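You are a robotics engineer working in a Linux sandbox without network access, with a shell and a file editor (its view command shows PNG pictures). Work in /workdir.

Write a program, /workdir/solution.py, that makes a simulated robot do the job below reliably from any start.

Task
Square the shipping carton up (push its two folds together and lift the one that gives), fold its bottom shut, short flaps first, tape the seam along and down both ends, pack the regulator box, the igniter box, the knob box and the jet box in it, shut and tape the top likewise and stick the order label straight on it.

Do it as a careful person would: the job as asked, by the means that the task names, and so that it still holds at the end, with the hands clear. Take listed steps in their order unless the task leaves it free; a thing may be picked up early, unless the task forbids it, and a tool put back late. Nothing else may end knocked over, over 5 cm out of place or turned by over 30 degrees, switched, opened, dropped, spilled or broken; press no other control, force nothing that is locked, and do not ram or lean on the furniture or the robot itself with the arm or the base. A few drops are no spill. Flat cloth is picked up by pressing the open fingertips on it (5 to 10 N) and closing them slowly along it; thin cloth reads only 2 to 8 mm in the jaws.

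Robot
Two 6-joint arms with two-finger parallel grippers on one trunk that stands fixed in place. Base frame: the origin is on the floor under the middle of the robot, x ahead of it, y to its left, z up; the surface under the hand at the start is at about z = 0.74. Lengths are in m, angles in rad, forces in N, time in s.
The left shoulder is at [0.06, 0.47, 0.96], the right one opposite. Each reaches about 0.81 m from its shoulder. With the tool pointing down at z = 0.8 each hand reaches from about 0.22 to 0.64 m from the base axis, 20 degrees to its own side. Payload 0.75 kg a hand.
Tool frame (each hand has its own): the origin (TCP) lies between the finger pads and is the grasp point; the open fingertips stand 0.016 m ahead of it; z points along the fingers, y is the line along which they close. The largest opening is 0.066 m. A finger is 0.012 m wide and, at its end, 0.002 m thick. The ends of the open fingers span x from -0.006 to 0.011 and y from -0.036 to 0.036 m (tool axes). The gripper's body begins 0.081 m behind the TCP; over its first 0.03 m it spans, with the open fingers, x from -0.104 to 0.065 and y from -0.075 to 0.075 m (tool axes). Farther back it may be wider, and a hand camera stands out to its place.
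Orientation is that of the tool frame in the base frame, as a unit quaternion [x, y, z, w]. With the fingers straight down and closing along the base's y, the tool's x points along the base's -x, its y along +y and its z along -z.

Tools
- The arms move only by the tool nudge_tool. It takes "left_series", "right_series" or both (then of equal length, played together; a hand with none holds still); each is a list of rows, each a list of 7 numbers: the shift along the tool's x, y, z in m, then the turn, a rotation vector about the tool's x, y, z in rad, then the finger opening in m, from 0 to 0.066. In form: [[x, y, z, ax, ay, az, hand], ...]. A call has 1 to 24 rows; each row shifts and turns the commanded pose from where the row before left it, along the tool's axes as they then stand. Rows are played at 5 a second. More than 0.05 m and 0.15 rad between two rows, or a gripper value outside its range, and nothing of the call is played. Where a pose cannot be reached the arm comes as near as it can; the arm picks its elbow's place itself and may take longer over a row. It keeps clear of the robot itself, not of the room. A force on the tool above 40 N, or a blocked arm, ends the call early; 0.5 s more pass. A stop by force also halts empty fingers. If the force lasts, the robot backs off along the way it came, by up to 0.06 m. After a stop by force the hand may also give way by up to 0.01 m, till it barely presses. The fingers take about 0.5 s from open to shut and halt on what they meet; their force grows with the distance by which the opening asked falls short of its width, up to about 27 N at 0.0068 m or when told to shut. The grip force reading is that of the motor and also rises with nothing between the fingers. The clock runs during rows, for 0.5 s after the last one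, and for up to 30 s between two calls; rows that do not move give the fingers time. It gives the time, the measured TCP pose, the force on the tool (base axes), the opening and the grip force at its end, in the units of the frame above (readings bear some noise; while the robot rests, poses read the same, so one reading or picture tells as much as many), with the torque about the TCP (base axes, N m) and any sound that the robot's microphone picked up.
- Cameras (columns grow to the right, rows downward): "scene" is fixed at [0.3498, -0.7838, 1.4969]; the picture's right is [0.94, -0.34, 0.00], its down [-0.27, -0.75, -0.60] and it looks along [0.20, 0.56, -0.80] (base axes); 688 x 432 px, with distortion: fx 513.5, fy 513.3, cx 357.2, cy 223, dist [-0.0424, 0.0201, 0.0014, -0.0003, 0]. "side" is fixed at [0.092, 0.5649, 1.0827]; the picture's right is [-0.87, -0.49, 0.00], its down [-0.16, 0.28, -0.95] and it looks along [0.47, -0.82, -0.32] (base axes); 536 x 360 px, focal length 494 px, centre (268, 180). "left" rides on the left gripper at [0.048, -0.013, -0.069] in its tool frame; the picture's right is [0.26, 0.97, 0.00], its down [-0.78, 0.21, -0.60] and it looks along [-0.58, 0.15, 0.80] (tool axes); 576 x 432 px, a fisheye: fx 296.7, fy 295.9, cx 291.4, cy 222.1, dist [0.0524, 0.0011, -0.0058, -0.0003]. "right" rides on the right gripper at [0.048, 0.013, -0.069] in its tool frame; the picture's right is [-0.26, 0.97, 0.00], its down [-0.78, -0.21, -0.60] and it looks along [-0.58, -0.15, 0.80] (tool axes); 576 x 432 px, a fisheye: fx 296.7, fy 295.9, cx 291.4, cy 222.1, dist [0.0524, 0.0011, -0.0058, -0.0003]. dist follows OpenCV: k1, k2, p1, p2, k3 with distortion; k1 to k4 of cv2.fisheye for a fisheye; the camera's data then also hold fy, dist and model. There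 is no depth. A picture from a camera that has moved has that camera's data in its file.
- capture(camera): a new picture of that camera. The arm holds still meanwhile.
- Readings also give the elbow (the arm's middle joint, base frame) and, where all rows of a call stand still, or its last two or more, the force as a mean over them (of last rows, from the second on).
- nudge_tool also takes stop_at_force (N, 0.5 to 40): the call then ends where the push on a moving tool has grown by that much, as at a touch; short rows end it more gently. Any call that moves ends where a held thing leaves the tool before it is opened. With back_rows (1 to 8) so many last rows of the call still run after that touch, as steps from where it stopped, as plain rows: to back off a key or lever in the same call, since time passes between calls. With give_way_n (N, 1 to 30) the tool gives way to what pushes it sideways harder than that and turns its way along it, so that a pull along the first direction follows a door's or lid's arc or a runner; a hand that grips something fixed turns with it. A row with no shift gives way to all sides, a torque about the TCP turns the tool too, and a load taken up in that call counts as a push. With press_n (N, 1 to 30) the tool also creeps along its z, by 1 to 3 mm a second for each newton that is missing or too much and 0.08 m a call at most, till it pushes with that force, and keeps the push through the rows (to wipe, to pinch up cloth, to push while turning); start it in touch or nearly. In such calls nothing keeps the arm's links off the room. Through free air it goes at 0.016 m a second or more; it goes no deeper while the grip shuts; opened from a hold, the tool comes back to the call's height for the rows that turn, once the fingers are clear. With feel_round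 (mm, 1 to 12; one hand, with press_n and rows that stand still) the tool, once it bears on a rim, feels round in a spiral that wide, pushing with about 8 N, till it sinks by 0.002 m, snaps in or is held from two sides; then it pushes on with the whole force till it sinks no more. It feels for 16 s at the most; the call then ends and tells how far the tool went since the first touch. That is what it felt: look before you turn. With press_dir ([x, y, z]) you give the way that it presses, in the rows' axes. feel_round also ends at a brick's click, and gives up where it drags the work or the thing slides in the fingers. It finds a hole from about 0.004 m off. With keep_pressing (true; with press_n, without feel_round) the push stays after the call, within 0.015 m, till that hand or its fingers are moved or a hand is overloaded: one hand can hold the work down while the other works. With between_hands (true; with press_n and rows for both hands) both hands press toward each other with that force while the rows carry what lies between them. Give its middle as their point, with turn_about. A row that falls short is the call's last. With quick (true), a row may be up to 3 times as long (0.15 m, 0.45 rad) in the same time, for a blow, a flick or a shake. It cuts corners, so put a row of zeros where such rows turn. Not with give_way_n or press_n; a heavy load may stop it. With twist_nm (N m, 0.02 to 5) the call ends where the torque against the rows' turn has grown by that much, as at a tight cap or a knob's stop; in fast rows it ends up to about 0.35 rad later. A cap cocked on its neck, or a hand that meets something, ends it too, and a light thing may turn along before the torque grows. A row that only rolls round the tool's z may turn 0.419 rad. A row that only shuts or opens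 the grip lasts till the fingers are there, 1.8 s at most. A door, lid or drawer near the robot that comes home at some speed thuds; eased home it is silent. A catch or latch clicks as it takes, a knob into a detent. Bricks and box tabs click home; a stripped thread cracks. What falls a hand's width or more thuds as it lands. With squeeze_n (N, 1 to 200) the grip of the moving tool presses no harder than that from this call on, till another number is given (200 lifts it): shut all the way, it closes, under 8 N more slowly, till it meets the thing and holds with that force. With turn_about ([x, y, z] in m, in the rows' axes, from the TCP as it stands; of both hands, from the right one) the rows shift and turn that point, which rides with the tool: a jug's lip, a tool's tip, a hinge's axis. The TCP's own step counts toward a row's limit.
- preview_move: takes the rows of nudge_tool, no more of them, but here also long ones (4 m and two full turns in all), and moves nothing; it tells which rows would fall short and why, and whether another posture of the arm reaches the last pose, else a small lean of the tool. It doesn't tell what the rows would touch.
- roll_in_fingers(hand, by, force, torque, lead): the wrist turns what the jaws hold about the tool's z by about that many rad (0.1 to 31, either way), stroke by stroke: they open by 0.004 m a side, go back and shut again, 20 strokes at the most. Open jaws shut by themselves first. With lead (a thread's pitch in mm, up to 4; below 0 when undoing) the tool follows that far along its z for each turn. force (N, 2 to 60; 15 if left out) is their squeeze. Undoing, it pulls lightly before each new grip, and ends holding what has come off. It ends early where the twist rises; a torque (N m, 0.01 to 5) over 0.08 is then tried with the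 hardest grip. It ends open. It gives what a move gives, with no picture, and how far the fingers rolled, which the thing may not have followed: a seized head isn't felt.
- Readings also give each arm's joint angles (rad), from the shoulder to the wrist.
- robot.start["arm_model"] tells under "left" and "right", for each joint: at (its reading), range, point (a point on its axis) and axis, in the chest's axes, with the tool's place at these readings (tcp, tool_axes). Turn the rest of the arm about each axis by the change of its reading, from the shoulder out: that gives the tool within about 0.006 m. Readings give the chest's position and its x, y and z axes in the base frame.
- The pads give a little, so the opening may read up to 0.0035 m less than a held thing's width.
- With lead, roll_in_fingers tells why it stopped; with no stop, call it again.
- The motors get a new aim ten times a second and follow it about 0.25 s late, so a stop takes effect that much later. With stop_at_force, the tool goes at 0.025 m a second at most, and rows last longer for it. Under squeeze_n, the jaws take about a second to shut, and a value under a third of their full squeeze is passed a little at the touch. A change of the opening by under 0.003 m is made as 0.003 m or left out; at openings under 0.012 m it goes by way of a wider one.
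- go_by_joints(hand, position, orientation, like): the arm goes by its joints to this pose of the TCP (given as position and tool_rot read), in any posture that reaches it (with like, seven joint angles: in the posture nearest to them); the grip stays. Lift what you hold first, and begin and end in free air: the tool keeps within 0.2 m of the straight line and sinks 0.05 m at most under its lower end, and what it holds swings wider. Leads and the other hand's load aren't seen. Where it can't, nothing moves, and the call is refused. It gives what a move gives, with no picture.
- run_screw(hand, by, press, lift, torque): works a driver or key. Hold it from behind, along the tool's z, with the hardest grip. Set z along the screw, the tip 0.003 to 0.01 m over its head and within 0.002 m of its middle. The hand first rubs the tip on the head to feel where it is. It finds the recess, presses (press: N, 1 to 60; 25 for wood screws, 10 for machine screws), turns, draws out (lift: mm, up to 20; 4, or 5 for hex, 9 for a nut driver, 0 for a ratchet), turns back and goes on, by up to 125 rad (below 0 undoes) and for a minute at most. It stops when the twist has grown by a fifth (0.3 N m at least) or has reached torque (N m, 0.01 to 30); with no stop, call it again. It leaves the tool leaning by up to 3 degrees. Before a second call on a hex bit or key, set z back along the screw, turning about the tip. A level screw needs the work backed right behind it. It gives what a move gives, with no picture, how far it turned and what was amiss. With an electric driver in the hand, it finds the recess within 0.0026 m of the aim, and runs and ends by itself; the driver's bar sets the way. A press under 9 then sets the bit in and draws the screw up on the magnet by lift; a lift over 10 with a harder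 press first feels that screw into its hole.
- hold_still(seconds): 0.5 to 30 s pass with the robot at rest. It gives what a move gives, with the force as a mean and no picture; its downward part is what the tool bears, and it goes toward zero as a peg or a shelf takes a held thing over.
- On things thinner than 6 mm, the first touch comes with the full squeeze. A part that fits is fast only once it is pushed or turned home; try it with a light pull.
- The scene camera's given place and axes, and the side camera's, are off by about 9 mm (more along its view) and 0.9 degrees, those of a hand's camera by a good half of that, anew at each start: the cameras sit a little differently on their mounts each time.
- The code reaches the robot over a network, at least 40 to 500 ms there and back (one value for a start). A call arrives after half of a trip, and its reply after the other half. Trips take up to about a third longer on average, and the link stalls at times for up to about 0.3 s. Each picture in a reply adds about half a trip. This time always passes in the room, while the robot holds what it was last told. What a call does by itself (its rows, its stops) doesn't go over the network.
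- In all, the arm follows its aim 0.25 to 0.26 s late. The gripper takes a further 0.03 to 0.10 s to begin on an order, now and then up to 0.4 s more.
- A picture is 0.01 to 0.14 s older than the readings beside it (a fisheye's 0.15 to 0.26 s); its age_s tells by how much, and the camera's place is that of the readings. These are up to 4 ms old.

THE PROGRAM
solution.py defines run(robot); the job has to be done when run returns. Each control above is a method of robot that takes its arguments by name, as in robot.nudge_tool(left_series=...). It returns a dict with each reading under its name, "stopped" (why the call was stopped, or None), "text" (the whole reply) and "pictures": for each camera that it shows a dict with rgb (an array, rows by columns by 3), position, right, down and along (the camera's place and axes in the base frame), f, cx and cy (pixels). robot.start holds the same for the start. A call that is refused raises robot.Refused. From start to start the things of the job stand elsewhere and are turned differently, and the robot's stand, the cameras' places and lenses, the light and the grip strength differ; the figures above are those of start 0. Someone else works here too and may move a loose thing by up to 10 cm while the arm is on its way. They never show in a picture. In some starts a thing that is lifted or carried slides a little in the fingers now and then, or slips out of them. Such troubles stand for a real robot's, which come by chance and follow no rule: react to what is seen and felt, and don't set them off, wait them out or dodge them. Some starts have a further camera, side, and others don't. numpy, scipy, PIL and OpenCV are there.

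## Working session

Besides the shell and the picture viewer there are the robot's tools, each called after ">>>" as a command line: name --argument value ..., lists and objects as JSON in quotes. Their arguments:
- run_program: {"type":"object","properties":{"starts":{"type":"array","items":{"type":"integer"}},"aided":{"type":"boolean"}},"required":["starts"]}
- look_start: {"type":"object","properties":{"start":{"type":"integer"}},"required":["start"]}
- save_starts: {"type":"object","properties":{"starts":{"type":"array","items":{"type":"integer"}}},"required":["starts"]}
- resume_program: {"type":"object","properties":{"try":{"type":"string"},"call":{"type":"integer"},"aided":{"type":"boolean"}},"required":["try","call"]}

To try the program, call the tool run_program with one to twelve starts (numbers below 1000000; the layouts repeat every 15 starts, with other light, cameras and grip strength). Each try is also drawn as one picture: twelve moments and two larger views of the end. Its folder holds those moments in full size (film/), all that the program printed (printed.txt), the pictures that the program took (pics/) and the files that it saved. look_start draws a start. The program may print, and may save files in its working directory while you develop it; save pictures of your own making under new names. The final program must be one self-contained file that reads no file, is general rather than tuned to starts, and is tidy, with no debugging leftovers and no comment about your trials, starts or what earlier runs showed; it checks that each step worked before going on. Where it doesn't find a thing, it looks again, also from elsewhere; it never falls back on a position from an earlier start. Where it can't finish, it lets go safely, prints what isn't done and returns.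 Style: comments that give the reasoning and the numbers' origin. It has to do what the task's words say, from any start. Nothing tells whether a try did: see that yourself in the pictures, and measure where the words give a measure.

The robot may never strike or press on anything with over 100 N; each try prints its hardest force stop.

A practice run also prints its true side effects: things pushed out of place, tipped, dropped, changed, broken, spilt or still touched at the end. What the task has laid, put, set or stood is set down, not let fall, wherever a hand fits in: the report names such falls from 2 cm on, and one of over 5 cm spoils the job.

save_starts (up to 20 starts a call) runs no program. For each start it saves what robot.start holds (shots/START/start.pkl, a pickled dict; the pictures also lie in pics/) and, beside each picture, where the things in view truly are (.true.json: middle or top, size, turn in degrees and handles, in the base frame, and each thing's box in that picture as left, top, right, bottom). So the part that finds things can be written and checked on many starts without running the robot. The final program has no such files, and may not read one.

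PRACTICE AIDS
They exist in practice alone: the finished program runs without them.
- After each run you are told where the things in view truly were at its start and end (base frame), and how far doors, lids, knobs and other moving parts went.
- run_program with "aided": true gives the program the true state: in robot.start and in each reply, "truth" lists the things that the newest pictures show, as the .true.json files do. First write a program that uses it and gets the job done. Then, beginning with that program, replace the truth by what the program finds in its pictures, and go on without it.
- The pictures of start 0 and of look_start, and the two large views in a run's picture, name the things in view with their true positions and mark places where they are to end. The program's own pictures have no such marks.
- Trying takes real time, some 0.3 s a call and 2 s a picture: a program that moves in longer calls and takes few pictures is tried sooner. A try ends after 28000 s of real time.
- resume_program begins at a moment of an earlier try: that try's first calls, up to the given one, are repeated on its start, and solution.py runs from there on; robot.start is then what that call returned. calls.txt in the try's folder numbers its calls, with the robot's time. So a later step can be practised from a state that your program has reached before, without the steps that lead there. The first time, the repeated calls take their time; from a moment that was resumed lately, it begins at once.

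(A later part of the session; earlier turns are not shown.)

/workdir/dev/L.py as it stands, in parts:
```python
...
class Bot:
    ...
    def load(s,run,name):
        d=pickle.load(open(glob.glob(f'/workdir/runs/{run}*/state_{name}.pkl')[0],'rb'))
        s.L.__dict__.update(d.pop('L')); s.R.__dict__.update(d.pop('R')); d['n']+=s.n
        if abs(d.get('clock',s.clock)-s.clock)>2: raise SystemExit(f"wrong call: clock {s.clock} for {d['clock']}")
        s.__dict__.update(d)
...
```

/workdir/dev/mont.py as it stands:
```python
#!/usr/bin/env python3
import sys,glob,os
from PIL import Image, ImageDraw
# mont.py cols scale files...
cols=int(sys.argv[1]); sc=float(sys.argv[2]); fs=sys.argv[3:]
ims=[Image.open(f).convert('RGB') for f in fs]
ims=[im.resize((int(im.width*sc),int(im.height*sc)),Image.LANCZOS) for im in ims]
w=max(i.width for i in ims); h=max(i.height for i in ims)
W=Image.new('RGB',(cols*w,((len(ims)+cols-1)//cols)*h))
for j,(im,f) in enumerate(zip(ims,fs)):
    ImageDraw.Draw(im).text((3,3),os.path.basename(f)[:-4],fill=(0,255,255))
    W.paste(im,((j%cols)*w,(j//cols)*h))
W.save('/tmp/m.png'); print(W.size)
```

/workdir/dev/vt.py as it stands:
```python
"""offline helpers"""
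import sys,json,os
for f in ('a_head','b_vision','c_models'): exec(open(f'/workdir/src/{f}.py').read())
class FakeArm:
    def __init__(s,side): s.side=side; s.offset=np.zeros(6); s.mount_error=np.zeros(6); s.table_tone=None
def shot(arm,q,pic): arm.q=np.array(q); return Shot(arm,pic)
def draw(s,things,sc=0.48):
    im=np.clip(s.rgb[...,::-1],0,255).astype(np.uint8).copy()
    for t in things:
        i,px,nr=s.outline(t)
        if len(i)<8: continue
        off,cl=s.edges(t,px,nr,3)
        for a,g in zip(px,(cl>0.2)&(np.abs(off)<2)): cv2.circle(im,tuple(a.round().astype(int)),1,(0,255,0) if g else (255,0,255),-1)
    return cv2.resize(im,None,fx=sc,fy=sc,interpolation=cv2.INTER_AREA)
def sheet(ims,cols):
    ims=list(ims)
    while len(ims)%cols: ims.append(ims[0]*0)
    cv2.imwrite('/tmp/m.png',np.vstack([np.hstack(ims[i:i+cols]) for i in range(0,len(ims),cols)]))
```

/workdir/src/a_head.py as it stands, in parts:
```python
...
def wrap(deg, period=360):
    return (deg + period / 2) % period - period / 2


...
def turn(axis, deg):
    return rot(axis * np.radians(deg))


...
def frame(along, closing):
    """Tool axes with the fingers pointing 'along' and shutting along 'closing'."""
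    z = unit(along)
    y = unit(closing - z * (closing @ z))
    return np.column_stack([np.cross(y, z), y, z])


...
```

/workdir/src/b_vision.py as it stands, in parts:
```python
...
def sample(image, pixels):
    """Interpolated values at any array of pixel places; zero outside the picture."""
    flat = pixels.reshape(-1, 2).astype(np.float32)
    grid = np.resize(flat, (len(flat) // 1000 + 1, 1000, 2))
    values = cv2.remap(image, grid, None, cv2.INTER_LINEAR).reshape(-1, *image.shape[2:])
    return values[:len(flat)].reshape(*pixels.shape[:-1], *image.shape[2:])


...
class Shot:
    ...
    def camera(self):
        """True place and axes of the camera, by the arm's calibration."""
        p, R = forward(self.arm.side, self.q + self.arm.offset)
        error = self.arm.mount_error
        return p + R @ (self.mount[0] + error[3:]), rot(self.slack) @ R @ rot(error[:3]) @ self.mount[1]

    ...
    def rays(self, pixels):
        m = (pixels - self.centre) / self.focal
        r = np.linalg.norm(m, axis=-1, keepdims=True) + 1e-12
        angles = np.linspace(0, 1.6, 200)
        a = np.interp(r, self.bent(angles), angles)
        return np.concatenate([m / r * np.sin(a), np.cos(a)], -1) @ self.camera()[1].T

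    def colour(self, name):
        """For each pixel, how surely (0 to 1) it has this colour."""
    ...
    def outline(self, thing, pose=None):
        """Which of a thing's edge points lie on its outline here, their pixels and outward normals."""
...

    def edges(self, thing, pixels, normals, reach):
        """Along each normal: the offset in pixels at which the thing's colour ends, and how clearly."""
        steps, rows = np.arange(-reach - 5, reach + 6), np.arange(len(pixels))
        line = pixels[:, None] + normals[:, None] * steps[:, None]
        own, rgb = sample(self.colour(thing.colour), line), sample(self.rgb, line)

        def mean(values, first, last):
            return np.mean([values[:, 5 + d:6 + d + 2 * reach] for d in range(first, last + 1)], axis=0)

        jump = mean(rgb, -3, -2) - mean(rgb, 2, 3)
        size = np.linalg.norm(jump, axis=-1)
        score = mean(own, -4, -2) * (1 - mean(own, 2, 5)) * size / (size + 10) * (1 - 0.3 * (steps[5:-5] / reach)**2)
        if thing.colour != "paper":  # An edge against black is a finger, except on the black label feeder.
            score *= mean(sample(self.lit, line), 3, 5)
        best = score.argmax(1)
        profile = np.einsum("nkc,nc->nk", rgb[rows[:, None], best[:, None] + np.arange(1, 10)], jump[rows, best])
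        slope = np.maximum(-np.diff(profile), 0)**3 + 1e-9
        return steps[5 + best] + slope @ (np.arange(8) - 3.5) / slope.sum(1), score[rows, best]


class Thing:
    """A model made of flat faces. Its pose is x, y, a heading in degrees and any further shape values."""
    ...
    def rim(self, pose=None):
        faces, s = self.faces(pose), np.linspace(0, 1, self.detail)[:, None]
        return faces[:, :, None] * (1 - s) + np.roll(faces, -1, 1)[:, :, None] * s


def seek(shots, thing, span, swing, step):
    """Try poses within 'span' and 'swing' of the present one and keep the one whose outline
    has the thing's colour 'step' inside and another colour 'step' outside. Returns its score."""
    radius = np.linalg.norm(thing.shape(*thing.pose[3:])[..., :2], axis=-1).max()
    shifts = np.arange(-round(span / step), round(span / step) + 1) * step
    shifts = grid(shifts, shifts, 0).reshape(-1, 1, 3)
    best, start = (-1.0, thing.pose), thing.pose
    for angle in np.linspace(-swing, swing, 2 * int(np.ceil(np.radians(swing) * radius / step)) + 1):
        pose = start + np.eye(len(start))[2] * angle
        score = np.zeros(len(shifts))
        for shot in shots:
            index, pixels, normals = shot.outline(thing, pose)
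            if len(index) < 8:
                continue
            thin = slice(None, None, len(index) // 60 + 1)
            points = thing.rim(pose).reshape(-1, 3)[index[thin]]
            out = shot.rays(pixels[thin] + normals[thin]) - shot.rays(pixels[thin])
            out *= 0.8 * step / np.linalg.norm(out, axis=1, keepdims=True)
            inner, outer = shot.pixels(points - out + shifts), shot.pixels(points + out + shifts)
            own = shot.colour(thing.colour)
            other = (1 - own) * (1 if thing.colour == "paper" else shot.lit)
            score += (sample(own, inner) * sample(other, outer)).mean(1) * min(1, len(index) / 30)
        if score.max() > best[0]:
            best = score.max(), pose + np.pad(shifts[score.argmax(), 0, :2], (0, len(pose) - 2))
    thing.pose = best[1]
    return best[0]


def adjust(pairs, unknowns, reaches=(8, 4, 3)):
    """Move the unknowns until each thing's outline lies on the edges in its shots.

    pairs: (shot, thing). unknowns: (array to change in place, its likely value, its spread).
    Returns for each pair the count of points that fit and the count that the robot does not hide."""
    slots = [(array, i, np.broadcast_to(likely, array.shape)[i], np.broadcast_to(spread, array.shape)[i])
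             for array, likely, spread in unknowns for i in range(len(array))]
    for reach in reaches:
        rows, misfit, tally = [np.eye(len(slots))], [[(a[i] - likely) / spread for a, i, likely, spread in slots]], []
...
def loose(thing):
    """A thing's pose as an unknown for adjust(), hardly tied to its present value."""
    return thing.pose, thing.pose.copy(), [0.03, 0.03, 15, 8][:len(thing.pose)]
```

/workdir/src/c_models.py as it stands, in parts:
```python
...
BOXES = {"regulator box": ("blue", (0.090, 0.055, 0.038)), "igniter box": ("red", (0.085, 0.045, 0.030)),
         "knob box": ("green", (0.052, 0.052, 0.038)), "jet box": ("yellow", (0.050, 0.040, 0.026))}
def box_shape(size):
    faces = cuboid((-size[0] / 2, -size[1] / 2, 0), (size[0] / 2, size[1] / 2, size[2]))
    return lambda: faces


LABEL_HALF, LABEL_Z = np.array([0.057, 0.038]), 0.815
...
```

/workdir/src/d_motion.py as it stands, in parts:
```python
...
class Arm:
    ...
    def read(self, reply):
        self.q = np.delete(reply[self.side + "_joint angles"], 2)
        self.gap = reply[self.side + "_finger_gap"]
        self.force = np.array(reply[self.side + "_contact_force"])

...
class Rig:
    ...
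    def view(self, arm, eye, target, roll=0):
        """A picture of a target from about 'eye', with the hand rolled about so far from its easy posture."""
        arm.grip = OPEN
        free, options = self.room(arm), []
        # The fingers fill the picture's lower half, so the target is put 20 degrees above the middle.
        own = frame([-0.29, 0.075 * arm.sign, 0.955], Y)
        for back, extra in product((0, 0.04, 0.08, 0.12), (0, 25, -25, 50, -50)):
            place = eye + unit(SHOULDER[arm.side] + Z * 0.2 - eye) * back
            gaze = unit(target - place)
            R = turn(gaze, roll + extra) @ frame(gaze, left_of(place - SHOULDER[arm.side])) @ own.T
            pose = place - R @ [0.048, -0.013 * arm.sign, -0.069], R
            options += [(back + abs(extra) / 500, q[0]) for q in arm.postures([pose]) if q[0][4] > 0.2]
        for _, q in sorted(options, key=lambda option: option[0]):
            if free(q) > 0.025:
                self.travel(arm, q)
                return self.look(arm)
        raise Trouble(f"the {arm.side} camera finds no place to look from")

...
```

>>> run_program --starts '[0,1,2,3,4,5,6,7]' --aided true

```text
start 0: the program ran to its end; ended at 95 s after 47 calls; force stops 0; side effects: none; picture: runs/061_start0/film.png
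truly, at the start (base frame, m): shipping carton middle [0.57, -0.259, 0.742], turned -93.0 degrees; regulator box middle [0.443, 0.027, 0.759], turned 161.0 degrees; shipping carton inside top [0.526, -0.256, 0.828], turned -93.0 degrees; igniter box middle [0.352, 0.095, 0.755], turned -6.0 degrees; knob box middle [0.566, -0.071, 0.759], turned -98.0 degrees; jet box middle [0.452, 0.194, 0.753], turned 140.0 degrees; order label middle [0.542, 0.068, 0.815], turned -92.0 degrees; shipping carton left bottom flap middle [0.482, -0.219, 0.749], turned to 0.0 degrees (shut 90.0, open 0.0); shipping carton front bottom flap middle [0.476, -0.254, 0.742], turned to 0.0 degrees (shut 90.0, open 0.0); shipping carton left wall middle [0.572, -0.224, 0.749], turned to 2.0 degrees (shut 90.0, open 0.0); shipping carton back bottom flap middle [0.467, -0.423, 0.752], turned to 0.0 degrees (shut 90.0, open 0.0); label feeder middle [0.568, 0.068, 0.777], turned -92.0 degrees; shipping carton right bottom flap middle [0.469, -0.459, 0.745], turned to -0.0 degrees (shut 90.0, open 0.0); shipping carton back wall middle [0.561, -0.428, 0.752], turned to 178.0 degrees (shut 90.0, open 0.0); shipping carton left top flap middle [0.662, -0.229, 0.749], turned to 0.0 degrees (shut 90.0, open 0.0); shipping carton front top flap middle [0.664, -0.264, 0.742], turned to 0.0 degrees (shut 90.0, open 0.0)
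truly, at the end (base frame, m): shipping carton middle [0.57, -0.259, 0.742], turned -93.0 degrees; regulator box middle [0.443, 0.027, 0.759], turned 161.0 degrees; shipping carton inside top [0.526, -0.256, 0.828], turned -93.0 degrees; igniter box middle [0.352, 0.095, 0.755], turned -6.0 degrees; knob box middle [0.566, -0.071, 0.759], turned -98.0 degrees; jet box middle [0.452, 0.194, 0.753], turned 140.0 degrees; order label middle [0.542, 0.068, 0.815], turned -92.0 degrees; rack post middle [0.539, 0.393, 0.806], turned -90.0 degrees
truly, parts that move: shipping carton left bottom flap turns from 90 (shut) to 0 (open) degrees: 0 at the start, 0 to 0 on the way, 0 at the end; shipping carton front bottom flap turns from 90 (shut) to 0 (open) degrees: 0 at the start, 0 to 0 on the way, 0 at the end; shipping carton left wall turns from 90 (shut) to 0 (open) degrees: 2 at the start, 2 to 2 on the way, 2 at the end; shipping carton back bottom flap turns from 90 (shut) to 0 (open) degrees: 0 at the start, 0 to 0 on the way, 0 at the end; shipping carton right bottom flap turns from 90 (shut) to 0 (open) degrees: -0 at the start, -0 to -0 on the way, -0 at the end; shipping carton back wall turns from 90 (shut) to 0 (open) degrees: 178 at the start, 178 to 178 on the way, 178 at the end; shipping carton left top flap turns from 90 (shut) to 0 (open) degrees: 0 at the start, 0 to 0 on the way, 0 at the end; shipping carton front top flap turns from 90 (shut) to 0 (open) degrees: 0 at the start, 0 to 0 on the way, 0 at the end

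start 1: the program ran to its end; ended at 83 s after 47 calls; force stops 0; side effects: none; picture: runs/061_start1/film.png
truly, at the start (base frame, m): shipping carton middle [0.404, -0.049, 0.742], turned -91.0 degrees; regulator box middle [0.357, 0.283, 0.759], turned -21.0 degrees; shipping carton inside top [0.36, -0.048, 0.828], turned -91.0 degrees; igniter box middle [0.485, 0.325, 0.755], turned 178.0 degrees; knob box middle [0.428, 0.171, 0.759], turned 69.0 degrees; jet box middle [0.328, 0.143, 0.753], turned 31.0 degrees; order label middle [0.567, 0.304, 0.815], turned -99.0 degrees; shipping carton left bottom flap middle [0.315, -0.011, 0.749], turned to 0.0 degrees (shut 90.0, open 0.0); shipping carton front bottom flap middle [0.311, -0.046, 0.742], turned to 0.0 degrees (shut 90.0, open 0.0); shipping carton left wall middle [0.405, -0.013, 0.749], turned to 2.0 degrees (shut 90.0, open 0.0); shipping carton back bottom flap middle [0.307, -0.216, 0.752], turned to 0.0 degrees (shut 90.0, open 0.0); shipping carton left top flap middle [0.495, -0.016, 0.749], turned to 0.0 degrees (shut 90.0, open 0.0); shipping carton back wall middle [0.4, -0.218, 0.752], turned to 178.0 degrees (shut 90.0, open 0.0); shipping carton front top flap middle [0.498, -0.051, 0.742], turned to 0.0 degrees (shut 90.0, open 0.0); shipping carton right bottom flap middle [0.31, -0.251, 0.745], turned to -0.0 degrees (shut 90.0, open 0.0); shipping carton right wall middle [0.4, -0.254, 0.745], turned to 2.0 degrees (shut 90.0, open 0.0)
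truly, at the end (base frame, m): shipping carton middle [0.404, -0.049, 0.742], turned -91.0 degrees; regulator box middle [0.357, 0.283, 0.759], turned -21.0 degrees; shipping carton inside top [0.36, -0.048, 0.828], turned -91.0 degrees; igniter box middle [0.485, 0.325, 0.755], turned 178.0 degrees; knob box middle [0.428, 0.171, 0.759], turned 69.0 degrees; jet box middle [0.328, 0.143, 0.753], turned 31.0 degrees; order label middle [0.567, 0.304, 0.815], turned -99.0 degrees; rack post middle [0.489, 0.543, 0.806], turned -90.0 degrees
truly, parts that move: shipping carton left bottom flap turns from 90 (shut) to 0 (open) degrees: 0 at the start, 0 to 0 on the way, 0 at the end; shipping carton front bottom flap turns from 90 (shut) to 0 (open) degrees: 0 at the start, 0 to 0 on the way, 0 at the end; shipping carton left wall turns from 90 (shut) to 0 (open) degrees: 2 at the start, 2 to 2 on the way, 2 at the end; shipping carton back bottom flap turns from 90 (shut) to 0 (open) degrees: 0 at the start, 0 to 0 on the way, 0 at the end; shipping carton left top flap turns from 90 (shut) to 0 (open) degrees: 0 at the start, 0 to 0 on the way, 0 at the end; shipping carton back wall turns from 90 (shut) to 0 (open) degrees: 178 at the start, 178 to 178 on the way, 178 at the end; shipping carton front top flap turns from 90 (shut) to 0 (open) degrees: 0 at the start, 0 to 0 on the way, 0 at the end; shipping carton right bottom flap turns from 90 (shut) to 0 (open) degrees: -0 at the start, -0 to -0 on the way, -0 at the end

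start 2: the program ran to its end; ended at 83 s after 47 calls; force stops 0; side effects: none; picture: runs/061_start2/film.png
truly, at the start (base frame, m): regulator box middle [0.328, 0.07, 0.759], turned 77.0 degrees; shipping carton inside top [0.409, -0.184, 0.828], turned -90.0 degrees; igniter box middle [0.388, 0.163, 0.755], turned 3.0 degrees; knob box middle [0.499, -0.021, 0.759], turned -141.0 degrees; jet box middle [0.477, 0.196, 0.753], turned -156.0 degrees; order label middle [0.574, 0.092, 0.815], turned -90.0 degrees; shipping carton left bottom flap middle [0.364, -0.148, 0.749], turned to 0.0 degrees (shut 90.0, open 0.0); shipping carton front bottom flap middle [0.36, -0.184, 0.742], turned to 0.0 degrees (shut 90.0, open 0.0); shipping carton left wall middle [0.454, -0.148, 0.749], turned to 2.0 degrees (shut 90.0, open 0.0); shipping carton back bottom flap middle [0.36, -0.353, 0.752], turned to 0.0 degrees (shut 90.0, open 0.0); shipping carton back wall middle [0.454, -0.353, 0.752], turned to 178.0 degrees (shut 90.0, open 0.0); shipping carton right bottom flap middle [0.364, -0.389, 0.745], turned to -0.0 degrees (shut 90.0, open 0.0); shipping carton left top flap middle [0.544, -0.148, 0.749], turned to 0.0 degrees (shut 90.0, open 0.0); shipping carton front top flap middle [0.548, -0.184, 0.742], turned to 0.0 degrees (shut 90.0, open 0.0); shipping carton right wall middle [0.454, -0.389, 0.745], turned to 2.0 degrees (shut 90.0, open 0.0); shipping carton back top flap middle [0.548, -0.353, 0.752], turned to 0.0 degrees (shut 90.0, open 0.0)
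truly, at the end (base frame, m): shipping carton middle [0.454, -0.184, 0.742], turned -90.0 degrees; regulator box middle [0.328, 0.07, 0.759], turned 77.0 degrees; shipping carton inside top [0.409, -0.184, 0.828], turned -90.0 degrees; igniter box middle [0.388, 0.163, 0.755], turned 3.0 degrees; knob box middle [0.499, -0.021, 0.759], turned -141.0 degrees; jet box middle [0.477, 0.196, 0.753], turned -156.0 degrees; order label middle [0.574, 0.092, 0.815], turned -90.0 degrees; rack post middle [0.489, 0.443, 0.806], turned -90.0 degrees; rack post middle [0.489, 0.393, 0.806], turned -90.0 degrees; brass thumb nut middle [0.36, 0.443, 0.761], turned -90.0 degrees; brass thumb nut middle [0.416, 0.443, 0.761], turned -90.0 degrees; brass thumb nut middle [0.304, 0.443, 0.761], turned -90.0 degrees; short burner tube middle [0.39, 0.514, 0.749], turned -89.0 degrees
truly, parts that move: shipping carton left bottom flap turns from 90 (shut) to 0 (open) degrees: 0 at the start, 0 to 0 on the way, 0 at the end; shipping carton front bottom flap turns from 90 (shut) to 0 (open) degrees: 0 at the start, 0 to 0 on the way, 0 at the end; shipping carton left wall turns from 90 (shut) to 0 (open) degrees: 2 at the start, 2 to 2 on the way, 2 at the end; shipping carton back bottom flap turns from 90 (shut) to 0 (open) degrees: 0 at the start, 0 to 0 on the way, 0 at the end; shipping carton back wall turns from 90 (shut) to 0 (open) degrees: 178 at the start, 178 to 178 on the way, 178 at the end; shipping carton right bottom flap turns from 90 (shut) to 0 (open) degrees: -0 at the start, -0 to -0 on the way, -0 at the end; shipping carton left top flap turns from 90 (shut) to 0 (open) degrees: 0 at the start, 0 to 0 on the way, 0 at the end; shipping carton front top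 flap turns from 90 (shut) to 0 (open) degrees: 0 at the start, 0 to 0 on the way, 0 at the end

start 3: the program ran to its end; ended at 82 s after 47 calls; force stops 0; side effects: none; picture: runs/061_start3/film.png
truly, at the start (base frame, m): shipping carton middle [0.454, -0.134, 0.742], turned -90.0 degrees; regulator box middle [0.306, 0.097, 0.759], turned -164.0 degrees; shipping carton inside top [0.409, -0.134, 0.828], turned -90.0 degrees; igniter box middle [0.399, 0.242, 0.755], turned -28.0 degrees; knob box middle [0.455, 0.037, 0.759], turned 141.0 degrees; jet box middle [0.523, 0.246, 0.753], turned -146.0 degrees; order label middle [0.574, 0.142, 0.815], turned -90.0 degrees; shipping carton front bottom flap middle [0.36, -0.134, 0.742], turned to 0.0 degrees (shut 90.0, open 0.0); shipping carton left bottom flap middle [0.364, -0.098, 0.749], turned to 0.0 degrees (shut 90.0, open 0.0); shipping carton back bottom flap middle [0.36, -0.303, 0.752], turned to 0.0 degrees (shut 90.0, open 0.0); shipping carton left wall middle [0.454, -0.098, 0.749], turned to 2.0 degrees (shut 90.0, open 0.0); shipping carton back wall middle [0.454, -0.303, 0.752], turned to 178.0 degrees (shut 90.0, open 0.0); shipping carton right bottom flap middle [0.364, -0.339, 0.745], turned to -0.0 degrees (shut 90.0, open 0.0); shipping carton right wall middle [0.454, -0.339, 0.745], turned to 2.0 degrees (shut 90.0, open 0.0); shipping carton front top flap middle [0.548, -0.134, 0.742], turned to 0.0 degrees (shut 90.0, open 0.0); shipping carton left top flap middle [0.544, -0.098, 0.749], turned to 0.0 degrees (shut 90.0, open 0.0)
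truly, at the end (base frame, m): shipping carton middle [0.454, -0.134, 0.742], turned -90.0 degrees; regulator box middle [0.306, 0.097, 0.759], turned -164.0 degrees; shipping carton inside top [0.409, -0.134, 0.828], turned -90.0 degrees; igniter box middle [0.399, 0.242, 0.755], turned -28.0 degrees; knob box middle [0.455, 0.037, 0.759], turned 141.0 degrees; jet box middle [0.523, 0.246, 0.753], turned -146.0 degrees; order label middle [0.574, 0.142, 0.815], turned -90.0 degrees; rack post middle [0.489, 0.443, 0.806], turned -90.0 degrees; brass thumb nut middle [0.36, 0.493, 0.761], turned -90.0 degrees; brass thumb nut middle [0.416, 0.493, 0.761], turned -90.0 degrees; brass thumb nut middle [0.304, 0.493, 0.761], turned -90.0 degrees; red tape gun middle [0.473, -0.56, 0.769], turned 10.0 degrees; short burner tube middle [0.39, 0.564, 0.749], turned -89.0 degrees
truly, parts that move: shipping carton front bottom flap turns from 90 (shut) to 0 (open) degrees: 0 at the start, 0 to 0 on the way, 0 at the end; shipping carton left bottom flap turns from 90 (shut) to 0 (open) degrees: 0 at the start, 0 to 0 on the way, 0 at the end; shipping carton back bottom flap turns from 90 (shut) to 0 (open) degrees: 0 at the start, 0 to 0 on the way, 0 at the end; shipping carton left wall turns from 90 (shut) to 0 (open) degrees: 2 at the start, 2 to 2 on the way, 2 at the end; shipping carton back wall turns from 90 (shut) to 0 (open) degrees: 178 at the start, 178 to 178 on the way, 178 at the end; shipping carton right bottom flap turns from 90 (shut) to 0 (open) degrees: -0 at the start, -0 to -0 on the way, -0 at the end; shipping carton right wall turns from 90 (shut) to 0 (open) degrees: 2 at the start, 2 to 2 on the way, 2 at the end; shipping carton front top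 flap turns from 90 (shut) to 0 (open) degrees: 0 at the start, 0 to 0 on the way, 0 at the end

start 4: the program ran to its end; ended at 87 s after 47 calls; force stops 0; side effects: none; picture: runs/061_start4/film.png
truly, at the start (base frame, m): shipping carton middle [0.504, -0.134, 0.742], turned -90.0 degrees; regulator box middle [0.425, 0.059, 0.759], turned 41.0 degrees; shipping carton inside top [0.459, -0.134, 0.828], turned -90.0 degrees; igniter box middle [0.354, 0.223, 0.755], turned -17.0 degrees; knob box middle [0.532, 0.149, 0.759], turned 177.0 degrees; jet box middle [0.513, 0.256, 0.753], turned 31.0 degrees; order label middle [0.624, 0.142, 0.815], turned -90.0 degrees; shipping carton left bottom flap middle [0.414, -0.098, 0.749], turned to 0.0 degrees (shut 90.0, open 0.0); shipping carton front bottom flap middle [0.41, -0.134, 0.742], turned to 0.0 degrees (shut 90.0, open 0.0); shipping carton left wall middle [0.504, -0.098, 0.749], turned to 2.0 degrees (shut 90.0, open 0.0); shipping carton back bottom flap middle [0.41, -0.303, 0.752], turned to 0.0 degrees (shut 90.0, open 0.0); shipping carton right bottom flap middle [0.414, -0.339, 0.745], turned to -0.0 degrees (shut 90.0, open 0.0); shipping carton back wall middle [0.504, -0.303, 0.752], turned to 178.0 degrees (shut 90.0, open 0.0); shipping carton left top flap middle [0.594, -0.098, 0.749], turned to 0.0 degrees (shut 90.0, open 0.0); shipping carton front top flap middle [0.598, -0.134, 0.742], turned to 0.0 degrees (shut 90.0, open 0.0); shipping carton right wall middle [0.504, -0.339, 0.745], turned to 2.0 degrees (shut 90.0, open 0.0)
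truly, at the end (base frame, m): shipping carton middle [0.504, -0.134, 0.742], turned -90.0 degrees; regulator box middle [0.425, 0.059, 0.759], turned 41.0 degrees; shipping carton inside top [0.459, -0.134, 0.828], turned -90.0 degrees; igniter box middle [0.354, 0.223, 0.755], turned -17.0 degrees; knob box middle [0.532, 0.149, 0.759], turned 177.0 degrees; jet box middle [0.513, 0.256, 0.753], turned 31.0 degrees; order label middle [0.624, 0.142, 0.815], turned -90.0 degrees; rack post middle [0.539, 0.493, 0.806], turned -90.0 degrees; brass thumb nut middle [0.354, 0.493, 0.761], turned -90.0 degrees; rack post middle [0.539, 0.443, 0.806], turned -90.0 degrees; brass thumb nut middle [0.41, 0.493, 0.761], turned -90.0 degrees; brass thumb nut middle [0.466, 0.493, 0.761], turned -90.0 degrees
truly, parts that move: shipping carton left bottom flap turns from 90 (shut) to 0 (open) degrees: 0 at the start, 0 to 0 on the way, 0 at the end; shipping carton front bottom flap turns from 90 (shut) to 0 (open) degrees: 0 at the start, 0 to 0 on the way, 0 at the end; shipping carton left wall turns from 90 (shut) to 0 (open) degrees: 2 at the start, 2 to 2 on the way, 2 at the end; shipping carton back bottom flap turns from 90 (shut) to 0 (open) degrees: 0 at the start, 0 to 0 on the way, 0 at the end; shipping carton right bottom flap turns from 90 (shut) to 0 (open) degrees: -0 at the start, -0 to -0 on the way, -0 at the end; shipping carton back wall turns from 90 (shut) to 0 (open) degrees: 178 at the start, 178 to 178 on the way, 178 at the end; shipping carton left top flap turns from 90 (shut) to 0 (open) degrees: 0 at the start, 0 to 0 on the way, 0 at the end; shipping carton front top flap turns from 90 (shut) to 0 (open) degrees: 0 at the start, 0 to 0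 on the way, 0 at the end

start 5: the program ran to its end; ended at 88 s after 47 calls; force stops 0; side effects: none; picture: runs/061_start5/film.png
truly, at the start (base frame, m): shipping carton middle [0.454, -0.184, 0.742], turned -90.0 degrees; regulator box middle [0.425, 0.032, 0.759], turned -42.0 degrees; shipping carton inside top [0.409, -0.184, 0.828], turned -90.0 degrees; igniter box middle [0.352, 0.157, 0.755], turned -135.0 degrees; knob box middle [0.549, -0.023, 0.759], turned -32.0 degrees; jet box middle [0.491, 0.134, 0.753], turned -14.0 degrees; order label middle [0.574, 0.092, 0.815], turned -90.0 degrees; shipping carton left bottom flap middle [0.364, -0.148, 0.749], turned to 0.0 degrees (shut 90.0, open 0.0); shipping carton front bottom flap middle [0.36, -0.184, 0.742], turned to 0.0 degrees (shut 90.0, open 0.0); shipping carton left wall middle [0.454, -0.148, 0.749], turned to 2.0 degrees (shut 90.0, open 0.0); label feeder middle [0.6, 0.091, 0.777], turned -90.0 degrees; shipping carton back bottom flap middle [0.36, -0.353, 0.752], turned to 0.0 degrees (shut 90.0, open 0.0); shipping carton left top flap middle [0.544, -0.148, 0.749], turned to 0.0 degrees (shut 90.0, open 0.0); rack post middle [0.489, 0.393, 0.806], turned -90.0 degrees; shipping carton back wall middle [0.454, -0.353, 0.752], turned to 178.0 degrees (shut 90.0, open 0.0); shipping carton front top flap middle [0.548, -0.184, 0.742], turned to 0.0 degrees (shut 90.0, open 0.0)
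truly, at the end (base frame, m): shipping carton middle [0.454, -0.184, 0.742], turned -90.0 degrees; regulator box middle [0.425, 0.032, 0.759], turned -42.0 degrees; shipping carton inside top [0.409, -0.184, 0.828], turned -90.0 degrees; igniter box middle [0.352, 0.157, 0.755], turned -135.0 degrees; knob box middle [0.549, -0.023, 0.759], turned -32.0 degrees; jet box middle [0.491, 0.134, 0.753], turned -14.0 degrees; order label middle [0.574, 0.092, 0.815], turned -90.0 degrees; rack post middle [0.489, 0.443, 0.806], turned -90.0 degrees; rack post middle [0.489, 0.393, 0.806], turned -90.0 degrees; brass thumb nut middle [0.36, 0.443, 0.761], turned -90.0 degrees; brass thumb nut middle [0.416, 0.443, 0.761], turned -90.0 degrees; brass thumb nut middle [0.304, 0.443, 0.761], turned -90.0 degrees; short burner tube middle [0.39, 0.514, 0.749], turned -89.0 degrees
truly, parts that move: shipping carton left bottom flap turns from 90 (shut) to 0 (open) degrees: 0 at the start, 0 to 0 on the way, 0 at the end; shipping carton front bottom flap turns from 90 (shut) to 0 (open) degrees: 0 at the start, 0 to 0 on the way, 0 at the end; shipping carton left wall turns from 90 (shut) to 0 (open) degrees: 2 at the start, 2 to 2 on the way, 2 at the end; shipping carton back bottom flap turns from 90 (shut) to 0 (open) degrees: 0 at the start, 0 to 0 on the way, 0 at the end; shipping carton left top flap turns from 90 (shut) to 0 (open) degrees: 0 at the start, 0 to 0 on the way, 0 at the end; shipping carton back wall turns from 90 (shut) to 0 (open) degrees: 178 at the start, 178 to 178 on the way, 178 at the end; shipping carton front top flap turns from 90 (shut) to 0 (open) degrees: 0 at the start, 0 to 0 on the way, 0 at the end; shipping carton right bottom flap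 turns from 90 (shut) to 0 (open) degrees: -0 at the start, -0 to -0 on the way, -0 at the end

start 6: the program ran to its end; ended at 88 s after 47 calls; force stops 0; side effects: none; picture: runs/061_start6/film.png
truly, at the start (base frame, m): shipping carton middle [0.428, -0.135, 0.742], turned -68.0 degrees; regulator box middle [0.438, 0.262, 0.759], turned -101.0 degrees; shipping carton inside top [0.387, -0.152, 0.828], turned -68.0 degrees; igniter box middle [0.347, 0.1, 0.755], turned 65.0 degrees; knob box middle [0.448, 0.065, 0.759], turned -110.0 degrees; jet box middle [0.336, 0.271, 0.753], turned -14.0 degrees; order label middle [0.603, 0.1, 0.815], turned -96.0 degrees; shipping carton left bottom flap middle [0.331, -0.137, 0.749], turned to 0.0 degrees (shut 90.0, open 0.0); shipping carton front bottom flap middle [0.341, -0.171, 0.742], turned to 0.0 degrees (shut 90.0, open 0.0); shipping carton left wall middle [0.415, -0.103, 0.749], turned to 2.0 degrees (shut 90.0, open 0.0); label feeder middle [0.629, 0.097, 0.777], turned -96.0 degrees; shipping carton left top flap middle [0.498, -0.069, 0.749], turned to 0.0 degrees (shut 90.0, open 0.0); shipping carton front top flap middle [0.515, -0.1, 0.742], turned to 0.0 degrees (shut 90.0, open 0.0); rack post middle [0.489, 0.443, 0.806], turned -90.0 degrees; shipping carton back bottom flap middle [0.405, -0.328, 0.752], turned to 0.0 degrees (shut 90.0, open 0.0); shipping carton back wall middle [0.492, -0.293, 0.752], turned to 178.0 degrees (shut 90.0, open 0.0)
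truly, at the end (base frame, m): shipping carton middle [0.428, -0.135, 0.742], turned -68.0 degrees; regulator box middle [0.438, 0.262, 0.759], turned -101.0 degrees; shipping carton inside top [0.387, -0.152, 0.828], turned -68.0 degrees; igniter box middle [0.347, 0.1, 0.755], turned 65.0 degrees; knob box middle [0.448, 0.065, 0.759], turned -110.0 degrees; jet box middle [0.336, 0.271, 0.753], turned -14.0 degrees; order label middle [0.603, 0.1, 0.815], turned -96.0 degrees; rack post middle [0.489, 0.493, 0.806], turned -90.0 degrees; rack post middle [0.489, 0.443, 0.806], turned -90.0 degrees
truly, parts that move: shipping carton left bottom flap turns from 90 (shut) to 0 (open) degrees: 0 at the start, 0 to 0 on the way, 0 at the end; shipping carton front bottom flap turns from 90 (shut) to 0 (open) degrees: 0 at the start, 0 to 0 on the way, 0 at the end; shipping carton left wall turns from 90 (shut) to 0 (open) degrees: 2 at the start, 2 to 2 on the way, 2 at the end; shipping carton left top flap turns from 90 (shut) to 0 (open) degrees: 0 at the start, 0 to 0 on the way, 0 at the end; shipping carton front top flap turns from 90 (shut) to 0 (open) degrees: 0 at the start, 0 to 0 on the way, 0 at the end; shipping carton back bottom flap turns from 90 (shut) to 0 (open) degrees: 0 at the start, 0 to 0 on the way, 0 at the end; shipping carton back wall turns from 90 (shut) to 0 (open) degrees: 178 at the start, 178 to 178 on the way, 178 at the end; shipping carton back top flap turns from 90 (shut) to 0 (open) degrees: 0 at the start, 0 to 0 on the way, 0 at the end

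start 7: the program ran to its end; ended at 87 s after 47 calls; force stops 0; side effects: none; picture: runs/061_start7/film.png
truly, at the start (base frame, m): shipping carton middle [0.454, -0.084, 0.742], turned -90.0 degrees; regulator box middle [0.336, 0.142, 0.759], turned 29.0 degrees; shipping carton inside top [0.409, -0.084, 0.828], turned -90.0 degrees; igniter box middle [0.348, 0.297, 0.755], turned -43.0 degrees; knob box middle [0.536, 0.083, 0.759], turned -76.0 degrees; jet box middle [0.483, 0.19, 0.753], turned -76.0 degrees; order label middle [0.574, 0.192, 0.815], turned -90.0 degrees; shipping carton left bottom flap middle [0.364, -0.048, 0.749], turned to 0.0 degrees (shut 90.0, open 0.0); shipping carton front bottom flap middle [0.36, -0.084, 0.742], turned to 0.0 degrees (shut 90.0, open 0.0); shipping carton back bottom flap middle [0.36, -0.253, 0.752], turned to 0.0 degrees (shut 90.0, open 0.0); shipping carton left wall middle [0.454, -0.048, 0.749], turned to 2.0 degrees (shut 90.0, open 0.0); shipping carton back wall middle [0.454, -0.253, 0.752], turned to 178.0 degrees (shut 90.0, open 0.0); shipping carton right bottom flap middle [0.364, -0.289, 0.745], turned to -0.0 degrees (shut 90.0, open 0.0); shipping carton right wall middle [0.454, -0.289, 0.745], turned to 2.0 degrees (shut 90.0, open 0.0); shipping carton left top flap middle [0.544, -0.048, 0.749], turned to 0.0 degrees (shut 90.0, open 0.0); shipping carton front top flap middle [0.548, -0.084, 0.742], turned to 0.0 degrees (shut 90.0, open 0.0)
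truly, at the end (base frame, m): shipping carton middle [0.454, -0.084, 0.742], turned -90.0 degrees; regulator box middle [0.336, 0.142, 0.759], turned 29.0 degrees; shipping carton inside top [0.409, -0.084, 0.828], turned -90.0 degrees; igniter box middle [0.348, 0.297, 0.755], turned -43.0 degrees; knob box middle [0.536, 0.083, 0.759], turned -76.0 degrees; jet box middle [0.483, 0.19, 0.753], turned -76.0 degrees; order label middle [0.574, 0.192, 0.815], turned -90.0 degrees; rack post middle [0.489, 0.493, 0.806], turned -90.0 degrees; rack post middle [0.489, 0.543, 0.806], turned -90.0 degrees; brass thumb nut middle [0.36, 0.543, 0.761], turned -90.0 degrees; brass thumb nut middle [0.416, 0.543, 0.761], turned -90.0 degrees; brass thumb nut middle [0.304, 0.543, 0.761], turned -90.0 degrees; parts board middle [0.399, 0.519, 0.753], turned -90.0 degrees
truly, parts that move: shipping carton left bottom flap turns from 90 (shut) to 0 (open) degrees: 0 at the start, 0 to 0 on the way, 0 at the end; shipping carton front bottom flap turns from 90 (shut) to 0 (open) degrees: 0 at the start, 0 to 0 on the way, 0 at the end; shipping carton back bottom flap turns from 90 (shut) to 0 (open) degrees: 0 at the start, 0 to 0 on the way, 0 at the end; shipping carton left wall turns from 90 (shut) to 0 (open) degrees: 2 at the start, 2 to 2 on the way, 2 at the end; shipping carton back wall turns from 90 (shut) to 0 (open) degrees: 178 at the start, 178 to 178 on the way, 178 at the end; shipping carton right bottom flap turns from 90 (shut) to 0 (open) degrees: -0 at the start, -0 to -0 on the way, -0 at the end; shipping carton right wall turns from 90 (shut) to 0 (open) degrees: 2 at the start, 2 to 2 on the way, 2 at the end; shipping carton left top flap turns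 from 90 (shut) to 0 (open) degrees: 0 at the start, 0 to 0 on the way, 0 at the end
```

```bash
cd /workdir; dev/mont.py 5 0.5 $(ls runs/061_start0/pics/*.png | grep -v /000_); for s in 0 1 2 3 4 5 6 7; do python3 -c "
import pickle; T=pickle.load(open('runs/061_start$s/truth.pkl','rb')); print($s,[(k,T[k]['centre'],T[k]['yaw']) for k in T if any(w in k for w in ('gun','instr','sheet','card ','bottle','stand'))], [k for k in T if not any(w in k for w in ('flap','wall','box','carton','label'))])"; done; grep miss runs/061_start0/log.txt | head -8
```

```text
(1440, 648)
0 [('red tape gun', [0.621, -0.69, 0.769], 28.0)] ['inside', 'brass thumb nut', 'rack post', 'red tape gun', 'parts board', 'short burner tube', 'short heat tent']
1 [('red tape gun', [0.528, -0.421, 0.769], 20.0)] ['inside', 'red tape gun', 'rack post', 'brass thumb nut', 'parts board', 'short heat tent', 'short burner tube', 'leaflet']
2 [('red tape gun', [0.473, -0.61, 0.769], 10.0)] ['inside', 'red tape gun', 'rack post', 'brass thumb nut', 'short burner tube', 'parts board', 'short heat tent']
3 [('red tape gun', [0.473, -0.56, 0.769], 10.0)] ['inside', 'red tape gun', 'rack post', 'brass thumb nut', 'short burner tube', 'parts board', 'short heat tent']
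4 [('red tape gun', [0.523, -0.56, 0.769], 10.0)] ['inside', 'red tape gun', 'rack post', 'brass thumb nut', 'parts board', 'short burner tube', 'short heat tent']
5 [('red tape gun', [0.473, -0.61, 0.769], 10.0)] ['inside', 'rack post', 'red tape gun', 'brass thumb nut', 'short burner tube', 'parts board', 'short heat tent']
6 [('red tape gun', [0.541, -0.524, 0.769], 7.0)] ['inside', 'rack post', 'red tape gun', 'brass thumb nut', 'parts board', 'short heat tent', 'short burner tube']
7 [('red tape gun', [0.473, -0.51, 0.769], 10.0)] ['inside', 'rack post', 'red tape gun', 'brass thumb nut', 'parts board', 'short burner tube']
5 l [0.365 0.506 1.196] miss [-1.  6. -5.] [-1.  0.  0.] F [ 4. -1.  5.] g 66.0  
9 r [ 0.392 -0.267  1.108] miss [-0.  1.  0.] [ 0. -0.  0.] F [-0.  0. -4.] g 66.0  
14 r [ 0.468 -0.539  1.067] miss [-0. -1. -5.] [ 1.  0. -0.] F [1. 0. 4.] g 66.0  
20 r [ 0.501 -0.531  0.995] miss [ 0. -2.  3.] [-0. -0.  0.] F [-9.  3. -2.] g 66.0  
26 r [ 0.337 -0.537  0.958] miss [-1.  1. -1.] [ 0.  0. -0.] F [ 4. -4. -1.] g 66.0  
32 r [ 0.465 -0.342  1.013] miss [ 0.  2. -3.] [-1.  0.  0.] F [-7. -0. -3.] g 66.0  
37 r [ 0.365 -0.152  1.013] miss [ 1.  2. -1.] [-1. -1. -0.] F [-3. -6. -3.] g 66.0  
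44 r [ 0.417 -0.075  1.022] miss [ 2. -4.  1.] [-0.  0. -0.] F [-8. -6. -4.] g 66.0  
```

View /tmp/m.png

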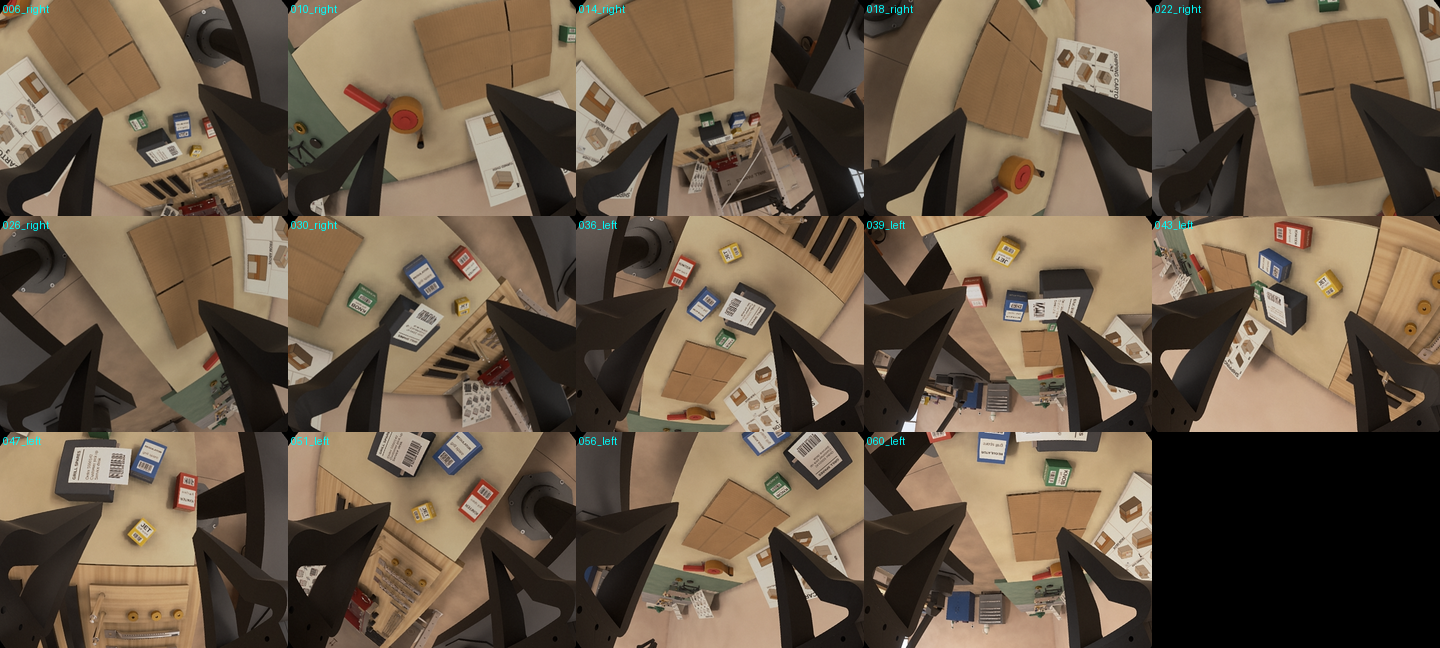

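```bash
cd /workdir; python3 - <<'E'
s=open('src/d_motion.py').read()
s=s.replace("so the target is put 20 degrees above the middle.","so the target is put 13 degrees above the middle.").replace("own = frame([-0.29, 0.075 * arm.sign, 0.955], Y)","own = frame([-0.39, 0.1 * arm.sign, 0.914], Y)")
open('src/d_motion.py','w').write(s)
s=open('src/b_vision.py').read()
a=s.index("def seek("); b=s.index("def adjust(")
s=s[:a]+'''def seek(shots, thing, span, swing, step):
    """Try poses within 'span' and 'swing' of the present one and keep the one with the best contrast."""
    radius = np.linalg.norm(thing.shape(*thing.pose[3:])[..., :2], axis=-1).max()
    shifts = np.arange(-round(span / step), round(span / step) + 1) * step
    shifts = grid(shifts, shifts, 0).reshape(-1, 1, 1, 3)
    best, start = (0, thing.pose), thing.pose
    for angle in np.linspace(-swing, swing, 2 * int(np.ceil(np.radians(swing) * radius / step)) + 1):
        pose = start + np.eye(len(start))[2] * angle
        score = sum(shot.contrast(thing, shot.straddle(thing, 0.8 * step, pose) + shifts) for shot in shots)
        if score.max() > best[0]:
            best = score.max(), pose + np.pad(shifts[score.argmax(), 0, 0, :2], (0, len(pose) - 2))
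    thing.pose = best[1]
    return best[0]


def align(shot, things):
    """Turn a camera whose arm is not yet calibrated (it may be 7 degrees off) onto the known things."""
    place, axes = shot.camera()
    tilts = np.radians(np.arange(-7, 7.1))
    turns = np.array(list(product(tilts, tilts, tilts[1::2]))) @ axes.T
    matrices = Rotation.from_rotvec(turns).as_matrix()[:, None]
    score = sum(shot.contrast(t, place + (shot.straddle(t, 0.016 * np.linalg.norm(t.centre - place)) - place) @ matrices)
                for t in things)
    if np.max(score) > 0.3:
        shot.slack[:] = turns[score.argmax()]
    return np.max(score) > 0.3


'''+s[b:]
a=s.index("    def edges(")
s=s[:a]+'''    def straddle(self, thing, width, pose=None):
        """Points (2, n, 3) that lie 'width' inside and outside a thing's outline; 60 pairs at the most."""
        index, pixels, normals = self.outline(thing, pose)
        thin = slice(None, None, len(index) // 60 + 1)
        points = thing.rim(pose).reshape(-1, 3)[index[thin]]
        out = self.rays(pixels[thin] + normals[thin]) - self.rays(pixels[thin])
        out *= width / np.linalg.norm(out, axis=1, keepdims=True)
        return np.array([points - out, points + out])

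    def contrast(self, thing, pairs):
        """For sets of such points: the share of pairs with the thing's colour inside and another outside."""
        if pairs.shape[2] < 8:
            return np.zeros(len(pairs))
        pixels, own = self.pixels(pairs), self.colour(thing.colour)
        other = (1 - own) * (1 if thing.colour == "paper" else self.lit)
        return (sample(own, pixels[:, 0]) * sample(other, pixels[:, 1])).sum(1) / max(pairs.shape[2], 30)

'''+s[a:]
s=s.replace('''    flat = pixels.reshape(-1, 2).astype(np.float32)
    grid = np.resize(flat, (len(flat) // 1000 + 1, 1000, 2))
    values = cv2.remap(image, grid, None,''','''    flat = pixels.reshape(-1, 2).astype(np.float32)
    sheet = np.resize(flat, (len(flat) // 1000 + 1, 1000, 2))
    values = cv2.remap(image, sheet, None,''')
s+='''def refine(shots, thing, reaches=(8, 4, 3)):
    """Fit a thing's pose. Returns the share of its visible outline that fits, and how many points do."""
    fits, shown = adjust([(shot, thing) for shot in shots], [loose(thing)], reaches).sum(0)
    return fits / max(shown, 1), fits


def find(shots, thing, zone, swing):
    """Look for a thing anywhere in a zone (x from, to, y from, to): where its colour is densest,
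    the outline is tried. Returns what refine() gives for the best place."""
    faces = thing.shape(*thing.pose[3:])
    low, high = faces.min((0, 1)), faces.max((0, 1))
    size, middle, start = (high - low)[:2].min(), (low + high) / 2, thing.pose.copy()
    points = grid(np.arange(*zone[:2], 0.005), np.arange(*zone[2:], 0.005), thing.z + middle[2])
    votes = sum(sample(shot.colour(thing.colour), shot.pixels(points)) for shot in shots)
    votes = cv2.GaussianBlur(votes, (0, 0), 0.35 * size / 0.005, borderType=cv2.BORDER_CONSTANT)
    best = (0, 0), start
    for _ in range(3):
        peak = points.reshape(-1, 3)[votes.argmax()]
        if votes.max() < 0.08 or best[0][0] > 0.7:
            break
        votes[np.linalg.norm(points - peak, axis=-1) < 0.6 * size] = 0
        thing.pose = np.append((peak - turn(Z, start[2]) @ middle)[:2], start[2:])
        step = np.clip(size / 16, 0.004, 0.012)
        seek(shots, thing, 5 * step, swing, step)
        best = max(best, (refine(shots, thing, (12, 8, 4, 3) if step > 0.006 else (6, 4, 3)), thing.pose.copy()), key=lambda b: b[0][0] * b[0][1])
    thing.pose = best[1]
    return best[0]


def calibrate(shots, things, slack):
    """Fit the arms' joint offsets, their cameras' mounts and the things' poses to all shots at once.

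    The spreads are the robot's stated errors. Each shot may turn by 'slack' (rad) on its own account."""
    arms = list(dict.fromkeys(shot.arm for shot in shots))
    unknowns = ([(arm.offset, 0, np.radians([0.7, 0.5, 0.5, 2.5, 2.5, 2.5])) for arm in arms]
                + [(arm.mount_error, 0, [0.008] * 3 + [0.0035] * 3) for arm in arms]
                + [(shot.slack, 0, slack) for shot in shots if slack] + [loose(thing) for thing in things])
    return adjust(list(product(shots, things)), unknowns, (10, 6) if slack > 0.005 else (5, 3)).reshape(len(shots), -1, 2)


'''
open('src/b_vision.py','w').write(s)
E
cat > dev/sv1.py <<'E'
exec(open('/workdir/dev/vt.py').read())
def load(run):
    A={k:FakeArm(k) for k in('left','right')}; S=[]
    for f in sorted(glob.glob(f'/workdir/runs/{run}/shot_*.pkl'))[:14]:
        d=pickle.load(open(f,'rb')); S.append(shot(A[d['side']],d['q'],d['pic']))
    return A,S,pickle.load(open(f'/workdir/runs/{run}/truth.pkl','rb'))
def true_pose(T,t):
    k={'label':'order label','gun':'red tape gun'}.get(t.name,t.name); v=T[k]; yaw=v['yaw']+(90 if 'box' in k or 'label' in k else 0)
    return np.array([*v['centre'][:2],yaw])
def err(T,t):
    e=t.pose[:3]-true_pose(T,t); e[2]=wrap(e[2],90 if t.name=='knob box' else 180); return (e*[1000,1000,1]).round(1)
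def survey(S):
    wanted=[(Thing('carton','card',flat,[0,0,-90],detail=24),(0.2,0.8,-0.65,0.15),30)]+[(Thing(n,c,box_shape(s),[0,0,0]),(0.24,0.7,-0.17,0.43),90) for n,(c,s) in BOXES.items()]+[(Thing('label','paper',label_shape,[0,0,0],LABEL_Z),(0.42,0.78,-0.08,0.42),30)]
    found=[]; used=[]
    for s in S:
        if found and not align(s,found): print('not aligned'); continue
        if found: calibrate(used+[s],found,0.01)
        for t,zone,swing in wanted:
            if t not in found:
                f=find([s],t,zone,swing)
                if f[0]>0.6 and f[1]>25: found.append(t)
        if found: used.append(s)
    for sl in (0.01,0.003,0.001): calibrate(used,found,sl)
    for s in S: s.slack[:]=0
    return found,calibrate(S,found,0)
if __name__=='__main__':
  for run in sys.argv[1:]:
    A,S,T=load(run); t0=time.time(); found,tally=survey(S)
    print(run,round(time.time()-t0),'s fit',(tally[...,0].sum(1)/np.maximum(tally[...,1].sum(1),1)).round(1),*[f'\n   {t.name[:3]} {err(T,t)} {tally[:,i,0].sum()}/{tally[:,i,1].sum()}'[1 if i else 0:] for i,t in enumerate(found)])
    pickle.dump(({k:(a.offset,a.mount_error) for k,a in A.items()},{t.name:t.pose for t in found}),open(f'/workdir/runs/{run}/cal.pk','wb'))
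    sheet([draw(s,found,0.5) for s in S],5)
E
python3 dev/sv1.py 061_start0 061_start1
```

```text
061_start0 6 s fit [1.  1.  1.  0.9 1.1 0.9 0.9 0.9 0.9 1.  1.1 1.  1.  1. ] 
   kno [-6.3 -2.9 -1.1] 280/238    lab [-5.  -3.9 -0.5] 330/330    car [-8.1 -1.4 -0.4] 1617/1719    reg [-4.2 -3.5  0.3] 388/336    ign [-3.7 -3.1 -0.4] 288/326    jet [-3.1 -4.2 -0.2] 246/289
061_start1 5 s fit [0.9 0.8 0.8 0.8 0.7 1.  0.9 0.9 0.9 1.  0.8 0.9 0.9 0.8] 
   car [ 0.4  3.2 -0.1] 1647/1870    lab [-2.  -0.4  0.6] 190/194    kno [-0.5  1.4 -0.2] 271/264    jet [-0.7  1.  -0.5] 174/261    reg [ 0.6  0.6 -0.4] 213/193    ign [-1.2  0.5 -0.6] 167/238
```

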